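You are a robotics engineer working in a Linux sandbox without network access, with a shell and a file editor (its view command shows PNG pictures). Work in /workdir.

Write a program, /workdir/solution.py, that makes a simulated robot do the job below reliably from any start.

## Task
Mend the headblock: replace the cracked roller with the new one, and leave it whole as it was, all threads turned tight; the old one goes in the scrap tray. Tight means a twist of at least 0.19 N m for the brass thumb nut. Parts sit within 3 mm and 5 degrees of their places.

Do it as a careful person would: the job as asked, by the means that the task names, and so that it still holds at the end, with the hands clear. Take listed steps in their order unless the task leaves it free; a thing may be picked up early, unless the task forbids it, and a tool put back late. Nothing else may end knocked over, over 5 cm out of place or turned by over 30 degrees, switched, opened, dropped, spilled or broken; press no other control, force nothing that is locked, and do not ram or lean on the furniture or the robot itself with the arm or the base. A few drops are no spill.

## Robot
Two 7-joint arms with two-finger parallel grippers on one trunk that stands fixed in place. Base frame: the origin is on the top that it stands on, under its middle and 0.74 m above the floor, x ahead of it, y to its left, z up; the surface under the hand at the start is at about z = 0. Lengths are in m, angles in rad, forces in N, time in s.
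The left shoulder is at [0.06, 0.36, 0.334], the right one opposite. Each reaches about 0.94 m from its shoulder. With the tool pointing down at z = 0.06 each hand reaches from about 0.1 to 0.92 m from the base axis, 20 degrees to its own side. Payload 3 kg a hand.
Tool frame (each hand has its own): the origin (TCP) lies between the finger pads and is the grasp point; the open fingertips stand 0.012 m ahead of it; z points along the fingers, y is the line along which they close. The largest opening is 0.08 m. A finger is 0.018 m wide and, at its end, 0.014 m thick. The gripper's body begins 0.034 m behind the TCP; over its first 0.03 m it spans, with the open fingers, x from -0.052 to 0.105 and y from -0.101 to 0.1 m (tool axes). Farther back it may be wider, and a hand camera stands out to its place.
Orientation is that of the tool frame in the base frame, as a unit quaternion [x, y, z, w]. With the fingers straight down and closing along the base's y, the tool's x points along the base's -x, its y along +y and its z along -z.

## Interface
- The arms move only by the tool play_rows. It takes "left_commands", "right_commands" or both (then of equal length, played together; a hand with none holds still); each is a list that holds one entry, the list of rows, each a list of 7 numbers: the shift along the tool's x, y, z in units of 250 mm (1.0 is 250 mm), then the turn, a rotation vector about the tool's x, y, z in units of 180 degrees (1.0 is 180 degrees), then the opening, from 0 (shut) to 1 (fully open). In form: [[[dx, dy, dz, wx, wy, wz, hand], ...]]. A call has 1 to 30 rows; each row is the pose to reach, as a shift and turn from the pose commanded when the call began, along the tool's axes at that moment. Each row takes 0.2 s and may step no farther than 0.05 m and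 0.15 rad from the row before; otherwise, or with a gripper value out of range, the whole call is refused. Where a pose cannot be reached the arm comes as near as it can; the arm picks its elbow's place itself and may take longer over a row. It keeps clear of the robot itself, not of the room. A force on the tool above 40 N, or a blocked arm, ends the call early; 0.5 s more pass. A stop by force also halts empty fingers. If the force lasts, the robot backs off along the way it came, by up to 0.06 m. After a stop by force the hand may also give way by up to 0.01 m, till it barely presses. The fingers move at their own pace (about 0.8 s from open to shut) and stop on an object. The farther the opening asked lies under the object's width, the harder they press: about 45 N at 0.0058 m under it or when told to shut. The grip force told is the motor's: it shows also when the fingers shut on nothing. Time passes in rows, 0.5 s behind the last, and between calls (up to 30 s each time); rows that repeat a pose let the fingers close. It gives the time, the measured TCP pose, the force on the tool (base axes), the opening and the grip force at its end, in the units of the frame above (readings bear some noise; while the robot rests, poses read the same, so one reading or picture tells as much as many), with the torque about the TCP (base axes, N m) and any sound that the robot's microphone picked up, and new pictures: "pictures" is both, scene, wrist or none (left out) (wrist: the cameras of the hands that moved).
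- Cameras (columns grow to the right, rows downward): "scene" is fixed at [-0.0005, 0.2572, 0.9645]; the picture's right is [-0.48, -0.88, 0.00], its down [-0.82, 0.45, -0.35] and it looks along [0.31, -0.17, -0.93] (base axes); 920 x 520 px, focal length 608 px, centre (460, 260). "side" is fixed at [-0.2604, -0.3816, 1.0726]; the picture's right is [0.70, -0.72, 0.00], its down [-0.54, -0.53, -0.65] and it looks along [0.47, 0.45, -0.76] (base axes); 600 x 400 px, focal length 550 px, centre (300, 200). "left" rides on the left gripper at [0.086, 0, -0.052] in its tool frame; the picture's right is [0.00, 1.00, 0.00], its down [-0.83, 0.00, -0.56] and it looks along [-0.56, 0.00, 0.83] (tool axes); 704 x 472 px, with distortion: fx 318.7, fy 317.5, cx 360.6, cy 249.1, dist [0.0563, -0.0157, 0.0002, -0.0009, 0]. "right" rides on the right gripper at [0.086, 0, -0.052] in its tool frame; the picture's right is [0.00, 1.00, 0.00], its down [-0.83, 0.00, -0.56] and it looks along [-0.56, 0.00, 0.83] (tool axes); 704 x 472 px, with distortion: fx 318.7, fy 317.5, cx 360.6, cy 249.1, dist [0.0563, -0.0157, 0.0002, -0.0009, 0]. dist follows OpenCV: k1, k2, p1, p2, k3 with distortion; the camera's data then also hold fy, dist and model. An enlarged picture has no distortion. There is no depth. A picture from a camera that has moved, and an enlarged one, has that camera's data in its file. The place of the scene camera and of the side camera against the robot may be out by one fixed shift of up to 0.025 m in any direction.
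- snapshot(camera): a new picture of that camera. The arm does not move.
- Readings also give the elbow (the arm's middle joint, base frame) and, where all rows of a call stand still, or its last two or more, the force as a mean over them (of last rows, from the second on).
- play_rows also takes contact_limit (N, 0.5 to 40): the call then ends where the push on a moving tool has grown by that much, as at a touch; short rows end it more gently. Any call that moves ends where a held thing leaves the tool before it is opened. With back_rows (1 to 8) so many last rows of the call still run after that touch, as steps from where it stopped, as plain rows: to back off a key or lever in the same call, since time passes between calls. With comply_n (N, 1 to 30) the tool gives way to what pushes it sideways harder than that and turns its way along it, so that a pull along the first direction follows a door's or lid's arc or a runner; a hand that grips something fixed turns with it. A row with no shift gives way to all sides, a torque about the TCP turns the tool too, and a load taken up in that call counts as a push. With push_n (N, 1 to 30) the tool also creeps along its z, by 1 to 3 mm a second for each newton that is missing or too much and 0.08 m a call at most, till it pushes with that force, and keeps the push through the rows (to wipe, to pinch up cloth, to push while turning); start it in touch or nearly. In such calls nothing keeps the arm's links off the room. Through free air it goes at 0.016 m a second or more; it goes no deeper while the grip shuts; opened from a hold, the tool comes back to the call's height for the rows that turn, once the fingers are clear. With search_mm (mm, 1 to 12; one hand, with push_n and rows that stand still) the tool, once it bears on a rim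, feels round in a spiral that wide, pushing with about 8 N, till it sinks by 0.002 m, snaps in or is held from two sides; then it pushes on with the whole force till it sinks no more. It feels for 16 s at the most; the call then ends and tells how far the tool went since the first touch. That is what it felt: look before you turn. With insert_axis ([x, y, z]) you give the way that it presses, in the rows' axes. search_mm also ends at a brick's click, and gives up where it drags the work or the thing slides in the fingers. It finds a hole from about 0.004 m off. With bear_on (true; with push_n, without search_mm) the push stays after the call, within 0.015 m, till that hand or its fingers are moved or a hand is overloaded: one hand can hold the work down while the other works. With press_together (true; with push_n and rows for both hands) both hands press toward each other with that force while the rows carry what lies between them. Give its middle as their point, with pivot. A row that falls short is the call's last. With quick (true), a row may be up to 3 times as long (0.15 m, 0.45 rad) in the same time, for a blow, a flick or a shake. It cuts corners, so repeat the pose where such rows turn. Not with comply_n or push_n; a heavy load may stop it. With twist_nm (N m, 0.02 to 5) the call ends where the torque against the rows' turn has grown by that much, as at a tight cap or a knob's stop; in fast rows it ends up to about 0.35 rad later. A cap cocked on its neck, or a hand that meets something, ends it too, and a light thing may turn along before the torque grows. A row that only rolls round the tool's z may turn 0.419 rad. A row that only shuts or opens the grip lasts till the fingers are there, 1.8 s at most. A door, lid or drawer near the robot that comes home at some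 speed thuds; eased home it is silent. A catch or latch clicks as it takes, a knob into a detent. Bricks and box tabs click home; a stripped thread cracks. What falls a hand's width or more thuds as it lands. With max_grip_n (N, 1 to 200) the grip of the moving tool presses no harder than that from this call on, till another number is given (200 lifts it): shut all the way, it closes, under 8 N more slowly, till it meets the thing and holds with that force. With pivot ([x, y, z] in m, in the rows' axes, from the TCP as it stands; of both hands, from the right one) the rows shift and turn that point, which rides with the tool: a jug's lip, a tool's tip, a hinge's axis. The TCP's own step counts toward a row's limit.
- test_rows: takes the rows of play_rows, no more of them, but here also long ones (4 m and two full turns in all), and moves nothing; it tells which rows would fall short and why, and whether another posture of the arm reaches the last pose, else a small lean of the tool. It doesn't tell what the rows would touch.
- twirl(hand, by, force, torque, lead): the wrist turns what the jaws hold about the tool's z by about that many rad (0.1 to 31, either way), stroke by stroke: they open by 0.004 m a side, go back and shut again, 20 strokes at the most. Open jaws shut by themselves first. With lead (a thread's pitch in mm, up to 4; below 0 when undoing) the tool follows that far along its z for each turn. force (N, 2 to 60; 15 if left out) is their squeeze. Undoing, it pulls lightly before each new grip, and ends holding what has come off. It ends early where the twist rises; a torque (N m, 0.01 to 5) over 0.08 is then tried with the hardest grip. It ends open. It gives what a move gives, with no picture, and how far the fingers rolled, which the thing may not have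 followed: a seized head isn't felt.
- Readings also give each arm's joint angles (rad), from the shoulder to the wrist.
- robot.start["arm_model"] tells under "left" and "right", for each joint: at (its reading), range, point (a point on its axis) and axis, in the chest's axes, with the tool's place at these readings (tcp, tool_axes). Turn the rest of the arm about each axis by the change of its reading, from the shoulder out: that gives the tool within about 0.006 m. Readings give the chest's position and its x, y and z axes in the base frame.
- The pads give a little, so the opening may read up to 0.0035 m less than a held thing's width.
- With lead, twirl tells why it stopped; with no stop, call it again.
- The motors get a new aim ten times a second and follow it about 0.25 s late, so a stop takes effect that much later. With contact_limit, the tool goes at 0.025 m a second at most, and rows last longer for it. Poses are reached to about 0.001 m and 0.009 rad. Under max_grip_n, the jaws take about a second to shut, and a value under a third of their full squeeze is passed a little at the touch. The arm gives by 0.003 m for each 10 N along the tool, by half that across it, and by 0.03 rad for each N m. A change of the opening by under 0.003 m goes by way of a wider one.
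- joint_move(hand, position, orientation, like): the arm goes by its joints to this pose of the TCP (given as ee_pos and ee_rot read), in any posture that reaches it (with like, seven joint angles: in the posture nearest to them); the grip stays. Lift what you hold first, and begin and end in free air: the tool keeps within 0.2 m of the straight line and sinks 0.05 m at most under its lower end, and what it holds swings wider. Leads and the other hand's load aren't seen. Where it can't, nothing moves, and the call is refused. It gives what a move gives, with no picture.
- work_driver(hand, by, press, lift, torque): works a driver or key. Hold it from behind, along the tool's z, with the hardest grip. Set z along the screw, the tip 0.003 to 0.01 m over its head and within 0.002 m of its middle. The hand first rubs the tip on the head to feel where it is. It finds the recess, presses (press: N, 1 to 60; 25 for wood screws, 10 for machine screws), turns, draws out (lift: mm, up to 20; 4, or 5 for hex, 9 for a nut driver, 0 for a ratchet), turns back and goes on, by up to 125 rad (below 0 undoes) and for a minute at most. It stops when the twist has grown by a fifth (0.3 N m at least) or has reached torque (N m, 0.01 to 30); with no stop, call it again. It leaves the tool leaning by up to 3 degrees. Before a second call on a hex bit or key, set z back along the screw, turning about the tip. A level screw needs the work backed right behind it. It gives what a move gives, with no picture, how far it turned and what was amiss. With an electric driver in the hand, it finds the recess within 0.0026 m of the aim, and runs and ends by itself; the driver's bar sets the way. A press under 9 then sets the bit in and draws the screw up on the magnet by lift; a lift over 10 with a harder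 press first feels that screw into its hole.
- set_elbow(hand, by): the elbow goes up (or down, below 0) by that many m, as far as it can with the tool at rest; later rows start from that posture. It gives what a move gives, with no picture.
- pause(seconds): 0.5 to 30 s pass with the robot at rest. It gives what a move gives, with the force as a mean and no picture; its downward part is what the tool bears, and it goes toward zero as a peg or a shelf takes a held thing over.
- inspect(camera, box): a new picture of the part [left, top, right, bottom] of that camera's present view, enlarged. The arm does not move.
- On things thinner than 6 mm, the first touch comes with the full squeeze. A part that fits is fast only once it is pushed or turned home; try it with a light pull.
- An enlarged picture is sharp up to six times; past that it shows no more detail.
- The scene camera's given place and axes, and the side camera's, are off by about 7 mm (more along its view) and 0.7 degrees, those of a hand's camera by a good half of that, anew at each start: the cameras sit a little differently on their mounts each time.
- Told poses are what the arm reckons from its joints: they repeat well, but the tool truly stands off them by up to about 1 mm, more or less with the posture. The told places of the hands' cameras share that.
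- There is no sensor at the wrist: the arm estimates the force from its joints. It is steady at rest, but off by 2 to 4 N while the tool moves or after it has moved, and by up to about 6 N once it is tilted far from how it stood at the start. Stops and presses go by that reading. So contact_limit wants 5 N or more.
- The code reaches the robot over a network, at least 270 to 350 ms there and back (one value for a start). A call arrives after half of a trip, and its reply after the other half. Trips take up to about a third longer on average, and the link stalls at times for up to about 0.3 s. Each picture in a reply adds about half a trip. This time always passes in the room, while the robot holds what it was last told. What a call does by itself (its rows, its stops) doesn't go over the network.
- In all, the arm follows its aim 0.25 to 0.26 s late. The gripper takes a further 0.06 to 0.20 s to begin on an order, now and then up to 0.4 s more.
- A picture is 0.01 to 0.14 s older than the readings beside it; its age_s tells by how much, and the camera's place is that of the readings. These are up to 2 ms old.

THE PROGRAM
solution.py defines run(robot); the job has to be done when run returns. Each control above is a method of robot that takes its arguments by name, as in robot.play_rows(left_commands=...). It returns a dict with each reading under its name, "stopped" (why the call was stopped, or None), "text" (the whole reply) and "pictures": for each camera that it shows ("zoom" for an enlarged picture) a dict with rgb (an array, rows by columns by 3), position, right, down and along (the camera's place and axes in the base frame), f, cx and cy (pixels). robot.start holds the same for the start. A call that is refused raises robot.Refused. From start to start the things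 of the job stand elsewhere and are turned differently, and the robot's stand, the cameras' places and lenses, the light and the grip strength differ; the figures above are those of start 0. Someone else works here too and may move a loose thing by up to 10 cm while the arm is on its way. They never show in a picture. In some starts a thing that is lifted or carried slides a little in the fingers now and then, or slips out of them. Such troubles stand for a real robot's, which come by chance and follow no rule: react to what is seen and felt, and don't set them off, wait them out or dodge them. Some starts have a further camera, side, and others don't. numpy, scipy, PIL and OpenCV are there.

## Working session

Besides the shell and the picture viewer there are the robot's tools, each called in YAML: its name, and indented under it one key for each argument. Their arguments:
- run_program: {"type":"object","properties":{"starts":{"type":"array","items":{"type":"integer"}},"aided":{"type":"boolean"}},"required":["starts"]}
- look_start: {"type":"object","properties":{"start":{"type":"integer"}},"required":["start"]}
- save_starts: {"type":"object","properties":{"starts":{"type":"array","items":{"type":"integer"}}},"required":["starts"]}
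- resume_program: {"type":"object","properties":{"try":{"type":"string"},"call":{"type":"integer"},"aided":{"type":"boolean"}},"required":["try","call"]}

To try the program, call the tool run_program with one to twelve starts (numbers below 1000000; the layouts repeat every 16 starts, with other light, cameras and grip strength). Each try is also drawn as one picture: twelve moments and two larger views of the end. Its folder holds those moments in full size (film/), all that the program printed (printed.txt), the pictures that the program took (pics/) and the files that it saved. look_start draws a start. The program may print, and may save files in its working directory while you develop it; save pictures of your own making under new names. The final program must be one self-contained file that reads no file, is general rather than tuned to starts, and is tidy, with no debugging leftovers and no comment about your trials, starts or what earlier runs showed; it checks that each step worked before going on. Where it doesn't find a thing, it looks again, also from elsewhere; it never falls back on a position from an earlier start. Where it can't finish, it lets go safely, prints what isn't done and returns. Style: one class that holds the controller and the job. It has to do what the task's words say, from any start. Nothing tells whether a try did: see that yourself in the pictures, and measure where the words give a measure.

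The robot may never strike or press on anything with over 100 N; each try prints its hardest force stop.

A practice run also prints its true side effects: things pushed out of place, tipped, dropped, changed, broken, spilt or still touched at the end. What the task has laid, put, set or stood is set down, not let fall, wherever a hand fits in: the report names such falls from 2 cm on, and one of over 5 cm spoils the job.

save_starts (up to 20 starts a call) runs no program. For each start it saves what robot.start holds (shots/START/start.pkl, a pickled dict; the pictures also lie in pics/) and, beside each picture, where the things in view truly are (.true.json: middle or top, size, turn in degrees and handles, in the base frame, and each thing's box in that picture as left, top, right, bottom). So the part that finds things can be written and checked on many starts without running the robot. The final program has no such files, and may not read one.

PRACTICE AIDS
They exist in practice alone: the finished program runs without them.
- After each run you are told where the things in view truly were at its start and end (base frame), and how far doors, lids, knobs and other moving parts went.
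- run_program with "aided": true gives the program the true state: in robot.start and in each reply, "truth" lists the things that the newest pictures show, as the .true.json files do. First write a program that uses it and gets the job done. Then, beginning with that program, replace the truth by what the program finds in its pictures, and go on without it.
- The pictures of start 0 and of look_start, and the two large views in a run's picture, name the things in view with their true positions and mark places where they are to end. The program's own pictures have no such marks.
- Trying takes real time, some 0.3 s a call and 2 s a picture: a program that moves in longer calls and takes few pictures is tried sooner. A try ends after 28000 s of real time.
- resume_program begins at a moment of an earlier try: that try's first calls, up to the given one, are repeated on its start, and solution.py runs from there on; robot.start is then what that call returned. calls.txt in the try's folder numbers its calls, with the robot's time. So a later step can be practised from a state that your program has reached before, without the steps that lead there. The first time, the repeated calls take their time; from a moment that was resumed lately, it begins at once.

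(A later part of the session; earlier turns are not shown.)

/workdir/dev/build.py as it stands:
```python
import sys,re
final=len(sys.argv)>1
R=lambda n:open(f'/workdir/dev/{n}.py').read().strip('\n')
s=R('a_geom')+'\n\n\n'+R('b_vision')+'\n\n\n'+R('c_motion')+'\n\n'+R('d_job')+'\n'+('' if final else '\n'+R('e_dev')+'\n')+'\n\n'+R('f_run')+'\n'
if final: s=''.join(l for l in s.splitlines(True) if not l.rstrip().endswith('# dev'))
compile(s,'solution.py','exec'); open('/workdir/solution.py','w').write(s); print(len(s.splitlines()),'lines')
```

resume_program:
  try: "031_start124"
  call: 151
  aided: true

```text
start 124: the program ran to its end; ended at 1139 s after 478 calls; force stops 4, the hardest at 40 N; side effects: none; picture: runs/033_start124/film.png
truly, at the start (base frame, m): headblock middle [0.25, 0.123, 0.035], turned -80.0 degrees; new roller middle [0.367, 0.246, 0.01], turned -110.0 degrees; head cover middle [0.25, 0.123, 0.053], turned -80.0 degrees; brass thumb nut middle [0.237, 0.2, 0.065], turned -80.0 degrees; brass thumb nut middle [0.263, 0.046, 0.065], turned -80.0 degrees; cracked roller middle [0.244, 0.085, 0.034], turned -80.0 degrees; scrap tray top [0.282, -0.089, 0.004], turned -108.0 degrees; headblock leaflet middle [0.542, 0.154, 0.133], turned -88.0 degrees; green tile block middle [0.56, 0.46, 0.048], turned 89.0 degrees; green tour shirt middle [0.343, 0.591, 0.032], its own corners (two of the hem, then the upper outer ends) [[0.264, 0.587, 0.001], [0.336, 0.595, 0.001], [0.392, 0.493, 0.001], [0.288, 0.668, 0.001]], the middle of its top edge [0.427, 0.569, 0.005], 20% lying open; step four key middle [0.569, 0.789, 0.123], slid to -0.0 (shut 0.0, open 0.003); step five key middle [0.611, 0.789, 0.123],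 slid to -0.0 (shut 0.0, open 0.003); green spares tray middle [0.272, 0.324, 0.006], turned -90.0 degrees; scrap tray middle [0.282, -0.089, 0.014], turned -108.0 degrees; step six key middle [0.653, 0.789, 0.123], slid to -0.0 (shut 0.0, open 0.003); step seven key middle [0.695, 0.789, 0.123], slid to -0.0 (shut 0.0, open 0.003)
truly, at the end (base frame, m): headblock middle [0.249, 0.124, 0.035], turned -80.0 degrees; new roller middle [0.231, 0.111, 0.028], turned -175.0 degrees; head cover middle [0.476, -0.214, 0.006], turned -60.0 degrees; brass thumb nut middle [0.141, 0.129, 0.007], turned -112.0 degrees; brass thumb nut middle [0.141, -0.031, 0.007], turned 113.0 degrees; cracked roller middle [0.284, -0.088, 0.014], turned -86.0 degrees; scrap tray top [0.282, -0.089, 0.004], turned -108.0 degrees; scrap tray middle [0.282, -0.089, 0.014], turned -108.0 degrees; green spares tray middle [0.272, 0.324, 0.006], turned -90.0 degrees; headblock leaflet middle [0.542, 0.154, 0.133], turned -88.0 degrees; green tile block middle [0.56, 0.46, 0.048], turned 89.0 degrees; step four key middle [0.569, 0.789, 0.123], slid to -0.0 (shut 0.0, open 0.003)
truly, parts that move: step four key slides from 0 (shut) to 3 (open) mm: -0 at the start, -0 to -0 on the way, -0 at the end; step five key slides from 0 (shut) to 3 (open) mm: -0 at the start, -0 to -0 on the way, -0 at the end; step six key slides from 0 (shut) to 3 (open) mm: -0 at the start, -0 to -0 on the way, -0 at the end; step seven key slides from 0 (shut) to 3 (open) mm: -0 at the start, -0 to -0 on the way, -0 at the end
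side OK 29+34 s [0.3689 0.2507 0.0101] true off [-1.1  1.7  0.1]
heads OK 25+53 s [0.3803 0.2302 0.0095] true off [-0.7  1.2 -0.5]
spindle OK 19+68 s [0.1465 0.0613 0.0099] true off [-0.5  2.3 -0.1]
post OK 28+189 s [ 0.3709 -0.1354  0.0098] true off [-0.1  1.6 -0.2]
edge OK 25+32 s [0.1555 0.0909 0.0096] true off [-1.5  1.9 -0.4]
recover: the fingers meet something beside the new roller.
between OK 28+59 s [0.2299 0.1124 0.0281] true off [-1.1  1.4  0.1]
carry: the fingers meet something beside the new roller.
carry: the arm met something.
carry: the fingers meet something beside the new roller.
carry: the fingers meet something beside the new roller.
carry: the arm met something.
carry: the arm met something.
carry: the fingers meet something beside the new roller.
carry: the arm met something.
```

```bash
cd /workdir; grep -n CASE runs/033_start124/log.txt; dev/lg 033_start124 0 2000 "look|regrip|block" | grep -v "LEAFLET\|_TRAY\|BLOCK" | awk '/CASE post/{p=1} /CASE edge/{p=0} /CASE between/{p=1} p' | cut -c1-165 | head -120
```

```text
1:365.8 CASE side
29:429.4 CASE heads
68:507.3 CASE spindle
115:594.4 CASE post
215:811.0 CASE edge
243:867.7 CASE between
289:955.1 CASE rim
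594.4 CASE post
594.4 STEP carry
594.4 plan 10 margin 0.034 room 0.012 [0.1465 0.0613 0.0204] yaw -135
605.4 sight ['NEW_ROLLER'] | [0.1459 0.0608 0.0092] c1.20 q0.95 t0 | [ 0.0082 -0.0112 0.0127] c0.37 q0.15 t0 | [ 0.2519 -0.0122 0.0115] c0.16 q0.15 t0 | [0.0453 0.04
607.8 fetch new roller q 0.96 [0.1463 0.0607 0.0103] [ 0.1332 -0.2468 0.4753] true off [-0.7 1.7 0.3]
611.3 lower gap -0.2 off [-0.2 -0. ] [-2. -1. 0.6]
613.0 shut 38 0.0298 35.9 [-1.7 -0.7 0.2]
615.1 plan 5 margin 0.106 room 0.015 [0.2656 0.0584 0.1053] yaw -135
640.6 STEP recover
640.6 plan 0 margin 0.105 room 0.078 [0.2656 0.0584 0.16 ] yaw 90
646.1 plan 0 margin 0.105 room 0.078 [0.2656 0.0584 0.16 ] yaw 170
649.9 plan 0 margin 0.105 room 0.078 [0.2656 0.0584 0.16 ] yaw 10
655.8 sight ['NEW_ROLLER'] | [0.3027 0.0664 0.0326] c0.96 q0.40 t82 | [0.3062 0.0683 0.0098] c0.79 q0.28 t114 | [0.2994 0.059 0.0475] c0.67 q0.28 t69 | [ 0.3779 -0.0
670.9 sight ['NEW_ROLLER'] | [ 0.0696 -0.4928 0.0115] c0.68 q0.26 t0 | [ 0.5401 -0.4912 0.0111] c0.60 q0.27 t0 | [ 0.4373 -0.4891 0.0139] c0.61 q0.17 t0 | [ 0.3132 -
670.9 sight ['NEW_ROLLER'] | [ 0.5881 -0.4545 0.0612] c0.89 q0.78 t61 | [ 0.5791 -0.4466 0.0758] c0.91 q0.76 t61 | [0.3019 0.0665 0.03 ] c0.96 q0.65 t86 | [0.3005 0.
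670.9 plan 0 margin 0.154 room 0.032 [ 0.5881 -0.4545 0.16 ] yaw 90
682.2 plan 0 margin 0.127 room 0.028 [ 0.5881 -0.4545 0.16 ] yaw 170
685.9 plan 0 margin 0.154 room 0.028 [ 0.5881 -0.4545 0.16 ] yaw 10
691.8 sight ['NEW_ROLLER'] | [ 0.6303 -0.4881 0.004 ] c0.62 q0.42 t88 | [ 0.7113 -0.3703 0.0786] c0.63 q0.40 t35 | [ 0.7277 -0.3581 0.0671] c0.69 q0.26 t35 | [ 0.630
691.8 fallen new roller [ 0.6303 -0.4881 0.004 ] tilt 88 true off [ 327.3 -550.1 -29. ]
691.8 plan 1 margin 0.190 room -0.033 [ 0.6303 -0.4881 0.0085] yaw 82
714.1 sight ['NEW_ROLLER'] | [ 0.0702 -0.4917 0.0141] c0.69 q0.24 t0 | [ 0.5389 -0.4918 0.0132] c0.66 q0.22 t0 | [ 0.2995 -0.4903 0.0074] c0.63 q0.19 t0 | [ 0.318 -0
714.1 sight ['NEW_ROLLER'] | [ 0.5815 -0.4498 0.0696] c0.92 q0.78 t61 | [0.3017 0.0667 0.0305] c0.96 q0.66 t85 | [ 0.6082 -0.4694 0.0344] c0.84 q0.57 t60 | [ 0.5846 
714.1 plan 0 margin 0.149 room -0.014 [ 0.5815 -0.4498 0.0741] yaw 91
739.5 sight ['NEW_ROLLER'] | [ 0.0699 -0.4923 0.0122] c0.67 q0.21 t0 | [ 0.5374 -0.4893 0.0163] c0.63 q0.23 t0 | [ 0.3038 -0.4916 0.0128] c0.65 q0.15 t0 | [ 0.208 -0
739.5 sight ['NEW_ROLLER'] | [ 0.5847 -0.4599 0.0513] c0.86 q0.79 t61 | [ 0.5846 -0.4503 0.0688] c0.90 q0.77 t61 | [0.3019 0.0667 0.0296] c0.95 q0.63 t86 | [ 0.607 -
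739.5 plan 0 margin 0.153 room -0.030 [ 0.5847 -0.4599 0.0558] yaw 90
765.9 sight ['NEW_ROLLER'] | [ 0.0719 -0.4901 0.0158] c0.68 q0.25 t0 | [ 0.538 -0.4901 0.0138] c0.62 q0.24 t0 | [ 0.2954 -0.4889 0.0145] c0.62 q0.20 t0 | [ 0.3163 -0
765.9 sight ['NEW_ROLLER'] | [0.3016 0.065 0.0322] c0.93 q0.91 t91 | [ 0.5887 -0.4532 0.0623] c0.89 q0.76 t61 | [0.3018 0.0663 0.0312] c0.96 q0.68 t85 | [ 0.577 -0.4
765.9 plan 5 margin 0.120 room 0.001 [0.3016 0.065 0.0367] yaw 79
776.8 fetch new roller q 0.95 [0.3021 0.0643 0.0328] [ 0.498 -0.7297 0.5968] true off [-0.9 2.3 -0.2]
780.2 lower gap -0.4 off [-0. 0.3] [-2. 0.5 0.1]
781.9 shut 38 0.0309 38.0 [-1.9 0.2 -0.2]
784.0 plan 90 margin 0.111 room 0.003 [ 0.3627 -0.1316 0.0255] yaw -30
790.5 grip new roller q 1.00 [ 2.7091 0.1069 0.4255 0.001 0.5493 -0.1657] w 0.0309 true off [-1. 1.7 -0.5]
794.7 stop row 7 contact [ 0.3652 -0.1319 0.0188] [ 0.3646 -0.1328 0.0159] [-0.3 -0.1 1.2]
794.7 lower gap -1.1 off [0.6 0.9] [-0.3 -0.1 1.2]
797.6 plan 0 margin 0.050 room 0.079 [ 0.3606 -0.1291 0.16 ] yaw -30
800.5 plan 0 margin 0.050 room 0.079 [ 0.3606 -0.1291 0.16 ] yaw 50
804.3 plan 9 margin 0.040 room 0.099 [ 0.3606 -0.1291 0.16 ] yaw -125
811.0 sight ['NEW_ROLLER'] | [ 0.3709 -0.1354 0.0098] c0.69 q0.97 t0 | [0.2405 0.0212 0.0164] c0.51 q0.54 t43 | [0.2717 0.0177 0.0131] c0.47 q0.39 t41 | [ 0.327 -0.2
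811.0 fallen new roller [ 0.3709 -0.1354 0.0098] tilt 0 true off [-0.1 1.6 -0.2]
867.7 CASE between
867.7 STEP carry
867.7 plan 11 margin 0.049 room 0.006 [0.1555 0.0909 0.0201] yaw -112
879.7 sight ['NEW_ROLLER'] | [0.1556 0.0905 0.0091] c1.18 q0.97 t0 | [0.2638 0.0927 0.0125] c0.50 q0.26 t0 | [0.2536 0.1437 0.0117] c0.35 q0.22 t0 | [0.2448 0.1345 0
881.6 fetch new roller q 0.96 [0.1558 0.0904 0.01 ] [ 0.0041 -0.3993 0.0591] true off [-1.2 1.4 0. ]
885.0 lower gap -0.3 off [0.5 0.4] [-0.3 0.6 1.9]
886.6 shut 38 0.03 34.9 [-0.8 0.2 2.7]
888.7 plan 5 margin 0.100 room 0.028 [0.2305 0.1115 0.0904] yaw -135
913.7 STEP recover
913.7 plan 0 margin 0.113 room 0.093 [0.2308 0.1116 0.16 ] yaw 90
919.3 plan 0 margin 0.113 room 0.083 [0.2308 0.1116 0.16 ] yaw 170
923.1 plan 0 margin 0.111 room 0.079 [0.2308 0.1116 0.16 ] yaw 10
928.9 sight ['NEW_ROLLER'] | [0.2299 0.1124 0.0281] c0.70 q0.93 t1 | [0.2297 0.1123 0.0281] c0.59 q0.88 t1 | [ 0.3154 -0.0368 0.0921] c0.29 q0.51 t52 | [0.2348 0.098
928.9 fallen new roller [0.2299 0.1124 0.0281] tilt 1 true off [-1.1 1.4 0.1]
928.9 plan 1 margin 0.054 room 0.003 [0.2299 0.1124 0.0386] yaw 22
937.9 fetch new roller q 0.95 [0.2299 0.112 0.0278] [-0.0461 -0.3379 -0.3053] true off [-1.1 1. -0.2]
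941.0 stop row 2 contact [0.2298 0.1121 0.0609] [0.2299 0.112 0.0383] [-2.2 0.8 1.9]
941.0 lower gap 22.6 off [-0.1 0.1] [-2.2 0.8 1.9]
942.2 stop row 2 contact [0.23 0.112 0.061] [0.2299 0.112 0.0383] [-1.3 -0.3 1.4]
942.2 lower gap 22.7 off [ 0.1 -0. ] [-1.3 -0.3 1.4]
942.2 TROUBLE the fingers meet something beside the new roller
943.6 STEP recover
955.1 CASE rim
955.1 STEP carry
955.1 plan 1 margin 0.054 room 0.003 [0.2299 0.1124 0.0386] yaw 22
963.7 fetch new roller q 0.96 [0.2302 0.1122 0.0278] [ 0.2554 -0.2062 -0.2806] true off [-0.8 1.2 -0.2]
966.5 stop row 2 contact [0.2294 0.1124 0.0615] [0.2302 0.1122 0.0383] [-1.9 1.4 1.2]
966.5 lower gap 23.2 off [-0.8 0.2] [-1.9 1.4 1.2]
967.7 stop row 2 contact [0.2294 0.1126 0.0615] [0.2302 0.1122 0.0383] [-2.3 0.3 2.5]
967.7 lower gap 23.2 off [-0.8 0.4] [-2.3 0.3 2.5]
967.7 TROUBLE the fingers meet something beside the new roller
969.1 STEP carry
980.5 plan 1 margin 0.054 room 0.003 [0.2299 0.1124 0.0386] yaw 22
988.4 fetch new roller q 0.95 [0.2298 0.1121 0.0281] [-0.1348 -0.2692 -0.0317] true off [-1.2 1.1 0.1]
990.3 stop row 1 : the force on the tool passed its limit at 40 N (the readings are from after the stop) [0.2298 0.1117 0.0615] [0.2298 0.1121 0.0606] [-1.6 0.9 1.8]
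990.3 TROUBLE the arm met something
991.8 STEP carry
1003.1 plan 1 margin 0.054 room 0.003 [0.2299 0.1124 0.0386] yaw 22
1012.1 fetch new roller q 0.95 [0.23 0.1123 0.0275] [ 0.132 -0.096 -0.5928] true off [-1. 1.3 -0.5]
1015.0 stop row 2 contact [0.2297 0.1129 0.0614] [0.23 0.1123 0.038 ] [-0.7 0.4 1.9]
1015.0 lower gap 23.4 off [-0.3 0.6] [-0.7 0.4 1.9]
1016.2 stop row 2 contact [0.2297 0.1131 0.0615] [0.23 0.1123 0.038 ] [-0.7 0.1 1.6]
1016.2 lower gap 23.5 off [-0.3 0.8] [-0.7 0.1 1.6]
1016.2 TROUBLE the fingers meet something beside the new roller
1017.7 STEP carry
1029.0 plan 1 margin 0.054 room 0.003 [0.2299 0.1124 0.0386] yaw 22
1037.2 fetch new roller q 0.95 [0.2299 0.1124 0.0275] [ 0.0165 0.0021 -0.6482] true off [-1.1 1.4 -0.5]
1040.1 stop row 2 contact [0.23 0.1125 0.0613] [0.2299 0.1124 0.038 ] [-0.6 1. -0.7]
1040.1 lower gap 23.3 off [0.1 0.1] [-0.6 1. -0.7]
1041.4 stop row 2 contact [0.2299 0.1124 0.0614] [0.2299 0.1124 0.038 ] [-1. 0.2 0.5]
1041.4 lower gap 23.4 off [-0. 0.] [-1. 0.2 0.5]
1041.4 TROUBLE the fingers meet something beside the new roller
1042.8 STEP carry
1054.4 plan 1 margin 0.054 room 0.003 [0.2299 0.1124 0.0386] yaw 22
1062.5 fetch new roller q 0.95 [0.2299 0.1123 0.0278] [ 0.0191 -0.0727 -0.3349] true off [-1.1 1.3 -0.2]
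1064.4 stop row 1 : the force on the tool passed its limit at 40 N (the readings are from after the stop) [0.2296 0.1113 0.0613] [0.2299 0.1123 0.0603] [-2.1 -0.7 0.
1064.4 TROUBLE the arm met something
1065.9 STEP carry
1077.5 plan 1 margin 0.054 room 0.003 [0.2299 0.1124 0.0386] yaw 22
1085.8 fetch new roller q 0.95 [0.2299 0.1123 0.0274] [-0.0389 -0.0085 -0.7548] true off [-1.1 1.3 -0.6]
1087.6 stop row 1 : the force on the tool passed its limit at 40 N (the readings are from after the stop) [0.23 0.112 0.0613] [0.2299 0.1123 0.0599] [-4.1 1.4 2.2]
1087.6 TROUBLE the arm met something
1089.1 STEP carry
1101.5 plan 1 margin 0.054 room 0.003 [0.2299 0.1124 0.0386] yaw 22
1110.4 fetch new roller q 0.94 [0.23 0.1123 0.0276] [ 0.0701 -0.0221 -0.5802] true off [-1. 1.3 -0.4]
1113.4 stop row 2 contact [0.2297 0.1122 0.0613] [0.23 0.1123 0.0381] [-1.3 0.7 2.8]
1113.4 lower gap 23.2 off [-0.3 -0.1] [-1.3 0.7 2.8]
1114.6 stop row 2 contact [0.2296 0.1122 0.0613] [0.23 0.1123 0.0381] [-1.8 1.3 2. ]
1114.6 lower gap 23.2 off [-0.4 -0.1] [-1.8 1.3 2. ]
1114.6 TROUBLE the fingers meet something beside the new roller
1116.1 STEP carry
1127.4 plan 1 margin 0.054 room 0.003 [0.2299 0.1124 0.0386] yaw 22
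1135.9 fetch new roller q 0.95 [0.2299 0.1122 0.028 ] [ 0.019 -0.1757 -0.1603] true off [-1.1 1.2 -0. ]
1137.8 stop row 1 : the force on the tool passed its limit at 40 N (the readings are from after the stop) [0.2297 0.1123 0.0616] [0.2299 0.1122 0.0605] [-0.9 -0.2 0.
1137.8 TROUBLE the arm met something
```

```bash
cd /workdir && python3 dev/build.py && wc -l dev/*.py solution.py && cat dev/a_geom.py
```

```text
1688 lines
   189 dev/a_geom.py
   463 dev/b_vision.py
    69 dev/base.py
     6 dev/build.py
   265 dev/c_motion.py
   747 dev/d_job.py
    23 dev/e1.py
     9 dev/e10.py
    14 dev/e11.py
    23 dev/e12.py
    34 dev/e13.py
    22 dev/e2.py
    32 dev/e3.py
    28 dev/e4.py
    20 dev/e5.py
    33 dev/e6.py
    28 dev/e7.py
    15 dev/e8.py
    44 dev/e9.py
    17 dev/e_dev.py
     9 dev/ed.py
     4 dev/f_run.py
    31 dev/k1.py
    50 dev/kin.py
    71 dev/lib.py
    12 dev/mont.py
     9 dev/moved.py
    20 dev/off.py
     8 dev/pk2png.py
     6 dev/surveys.py
     8 dev/truth.py
    11 dev/undef.py
    17 dev/x1.py
     6 dev/x2.py
    49 dev/xb.py
  1688 solution.py
  4080 total
"""Mends the headblock: nuts off, cover off, roller swapped, cover on, nuts tight."""
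from contextlib import suppress
from types import SimpleNamespace

import cv2
import numpy as np
from scipy import ndimage
from scipy.spatial import cKDTree
from scipy.spatial.transform import Rotation

UP = np.array([0.0, 0.0, 1.0])
SIDE = {'right': 1.0, 'left': -1.0}
OTHER = {'right': 'left', 'left': 'right'}
FULL_OPENING = 0.08
FINGERTIP = 0.012


# ---------------------------------------------------------------- poses

def turned(vector):
    return Rotation.from_rotvec(vector).as_matrix()


def turn_between(first, second):
    """The rotation vector that takes the first axes to the second, in the first axes."""
    return Rotation.from_matrix(first.T @ second).as_rotvec()


def spun(yaw):
    return turned(yaw * UP)


def pointing_down(yaw, lean=0.0):
    """Tool axes with the camera looking toward yaw; a lean raises the camera's side."""
    return spun(yaw) @ np.diag([-1.0, 1.0, -1.0]) @ turned([0.0, lean, 0.0])


def yaw_of(axes):
    return np.arctan2(-axes[0, 1], axes[1, 1])


def heading(yaw):
    return np.array([np.cos(yaw), np.sin(yaw), 0.0])


def wrapped(angle, period=2 * np.pi):
    return (angle + period / 2) % period - period / 2


def at_height(point, z):
    return np.array([point[0], point[1], z])


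def apart(first, second):
    return np.hypot(first[..., 0] - second[..., 0], first[..., 1] - second[..., 1])


def placed(point, axes):
    return SimpleNamespace(at=np.array(point, float), axes=axes)


def raised(pose, by):
    return placed(pose.at + by * UP, pose.axes)


def within(frame, pose):
    """The pose in the frame's own axes."""
    return placed((pose.at - frame.at) @ frame.axes, frame.axes.T @ pose.axes)


def joined(frame, pose):
    """The pose, given in the frame's own axes, in the base frame."""
    return placed(frame.at + frame.axes @ pose.at, frame.axes @ pose.axes)


def glide(start, end, step=0.04, turn=0.14, sweep=None):
    """Poses from start (left out) to end; sweep is the change of yaw, if not the shortest."""
    if sweep is None:
        sweep = wrapped(yaw_of(end.axes) - yaw_of(start.axes))
    tilt = turn_between(spun(sweep) @ start.axes, end.axes)
    count = max(np.linalg.norm(end.at - start.at) / step, (abs(sweep) + np.linalg.norm(tilt)) / turn)
    count = max(1, int(np.ceil(count)))
    return [placed(start.at + share * (end.at - start.at), spun(share * sweep) @ start.axes @ turned(share * tilt))
            for share in np.arange(1, count + 1) / count]


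# ---------------------------------------------------------------- the arms and what they must miss

def read_arm(start, hand):
    model, chest = start['arm_model'][hand], np.array(start['chest position'])
    frame = np.array(start['chest axes']).T
    low, high = np.array(model['range']).T
    axes = np.array(model['axis']) @ frame.T
    return SimpleNamespace(
        zero=np.array(model['at']), low=low, high=high, side=SIDE[hand],
        points=np.array(model['point']) @ frame.T + chest, axes=axes / np.linalg.norm(axes, axis=1)[:, None],
        tcp=frame @ model['tcp'] + chest,
        tool=Rotation.from_matrix(frame @ np.array(model['tool_axes']).T).as_matrix())


def forward(arm, postures):
    """Joint points, joint axes, TCP and tool axes for many postures."""
    postures = np.atleast_2d(postures)
    frame, shift = np.tile(np.eye(3), (len(postures), 1, 1)), np.zeros((len(postures), 3))
    points, axes = [], []
    for joint in range(7):
        points.append(frame @ arm.points[joint] + shift)
        axes.append(frame @ arm.axes[joint])
        frame = frame @ turned(np.outer(postures[:, joint] - arm.zero[joint], arm.axes[joint]))
        shift = points[-1] - frame @ arm.points[joint]
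    return np.stack(points, 1), np.stack(axes, 1), frame @ arm.tcp + shift, frame @ arm.tool


def inverse(arm, postures, at, tool_axes, rounds=25):
    """The nearest postures that reach the poses, and by how much each misses."""
    postures = np.atleast_2d(postures).copy()
    for _ in range(rounds):
        points, axes, tcp, tool = forward(arm, postures)
        twist = Rotation.from_matrix(tool_axes @ tool.transpose(0, 2, 1)).as_rotvec()
        error = np.hstack([at - tcp, 0.3 * twist])
        miss = np.linalg.norm(error, axis=1)
        if miss.max() < 3e-4:
            break
        rates = np.concatenate([np.cross(axes, tcp[:, None] - points), 0.3 * axes], 2)
        damped = rates.transpose(0, 2, 1) @ rates + 1e-4 * np.eye(6)
        change = (rates @ np.linalg.solve(damped, error[..., None]))[..., 0]
        change *= np.minimum(1, 0.4 / (np.abs(change).max(1, keepdims=True) + 1e-9))
        postures = np.clip(postures + change, arm.low, arm.high)
    return postures, miss


def seed_posture(arm, pose, swivel):
    """A rough elbow-up posture for the pose, with the elbow swung outward by swivel."""
    reach = pose.at - arm.points[0]
    bearing = arm.side * np.arctan2(reach[1], reach[0])
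    middle = (arm.low[6] + arm.high[6]) / 2
    roll = middle + wrapped(bearing - arm.side * yaw_of(pose.axes) + 0.5 * swivel - middle)
    posture = [bearing - swivel, 0.4, swivel, 2.2, -0.8 * swivel, 0.6, roll]
    return np.clip(posture, arm.low + 0.1, arm.high - 0.1)


def arm_balls(arm, postures):
    """The arm as balls: 7 for its foot and shoulder, then the links, then 9 for the hand."""
    points, axes, tcp, tool = forward(arm, postures)
    shoulder, upper, elbow, wrist = points[:, 0], points[:, 2], points[:, 3], points[:, 5]
    forearm = axes[:, 4] * np.sign(np.sum(axes[:, 4] * (wrist - elbow), 1))[:, None]
    x, y, z = tool[..., 0], tool[..., 1], tool[..., 2]
    balls = [(shoulder - k * UP, r) for k, r in ((0.29, 0.105), (0.21, 0.1), (0.13, 0.075), (0.06, 0.07))]
    balls += [(shoulder + k * axes[:, 1], 0.065) for k in (-0.07, 0, 0.07)]
    balls += [(shoulder + k * (upper - shoulder), 0.065) for k in (0.25, 0.45, 0.65, 0.85)]
    balls += [(elbow + k * axes[:, 3], 0.06) for k in (-0.055, 0, 0.055)]
    balls += [(wrist - k * forearm, 0.058) for k in (0.33, 0.27, 0.21)]
    balls += [(wrist - k * forearm - 0.075 * axes[:, 5], 0.04) for k in (0.14, 0.07, 0)]
    balls += [(wrist, 0.055)]
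    balls += [(tcp - k * z, 0.05) for k in (0.245, 0.19, 0.135)]
    balls += [(tcp - 0.066 * z + k * y, 0.035) for k in (-0.07, -0.035, 0, 0.035, 0.07)]
    balls += [(tcp - 0.062 * z + 0.085 * x, 0.035)]
    return np.stack([centre for centre, _ in balls], 1), np.array([radius for _, radius in balls])


def posture_margin(arm, postures, other_balls):
    """How far the postures stay from the trunk, the other arm, the own foot and the joints' ends."""
    postures = np.atleast_2d(postures)
    centres, radii = arm_balls(arm, postures)
    moving, sizes = centres[:, 7:], radii[7:]
    trunk = np.hypot(moving[..., 0], moving[..., 1]) - 0.03 - sizes
    bracket = np.maximum(np.abs(moving - [0.0, 0.0, 0.05]) - [0.075, 0.035, 0.06], 0)
    bracket = np.linalg.norm(bracket, axis=2) - sizes
    other = np.linalg.norm(moving[:, :, None] - other_balls[0][0], axis=3) - sizes[:, None] - other_balls[1]
    own = np.linalg.norm(centres[:, -10:, None] - centres[:, None, :7], axis=3) - radii[-10:, None] - radii[:7]
    joints = 0.2 * np.minimum(postures - arm.low, arm.high - postures).min(1)
    return np.min([trunk.min(1), bracket.min(1), other.min((1, 2)), own.min((1, 2)), joints], axis=0)


def hand_margin(pose, opening, tops, load=None):
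    """How far the hand stays from the tops of things. Each box is (x, y, half x, half y, lowest z)."""
    local = (tops[apart(tops, pose.at) < 0.3] - pose.at) @ pose.axes
    if not len(local):
        return 0.1
    half = opening / 2
    boxes = [(0, 0, 0.052, 0.101, -0.034), (0.08, 0, 0.032, 0.03, -0.032),
             (0, 0, 0.009, half + 0.014, FINGERTIP), (0, 0, 0.011, half + 0.034, -0.008)]
    boxes = np.array(boxes + ([load] if load else []))
    beyond = np.stack([np.abs(local[:, None, 0] - boxes[:, 0]) - boxes[:, 2],
                       np.abs(local[:, None, 1] - boxes[:, 1]) - boxes[:, 3],
                       local[:, None, 2] - boxes[:, 4]], 2)
    return (np.linalg.norm(np.maximum(beyond, 0), axis=2) + np.minimum(beyond.max(2), 0)).min()
```

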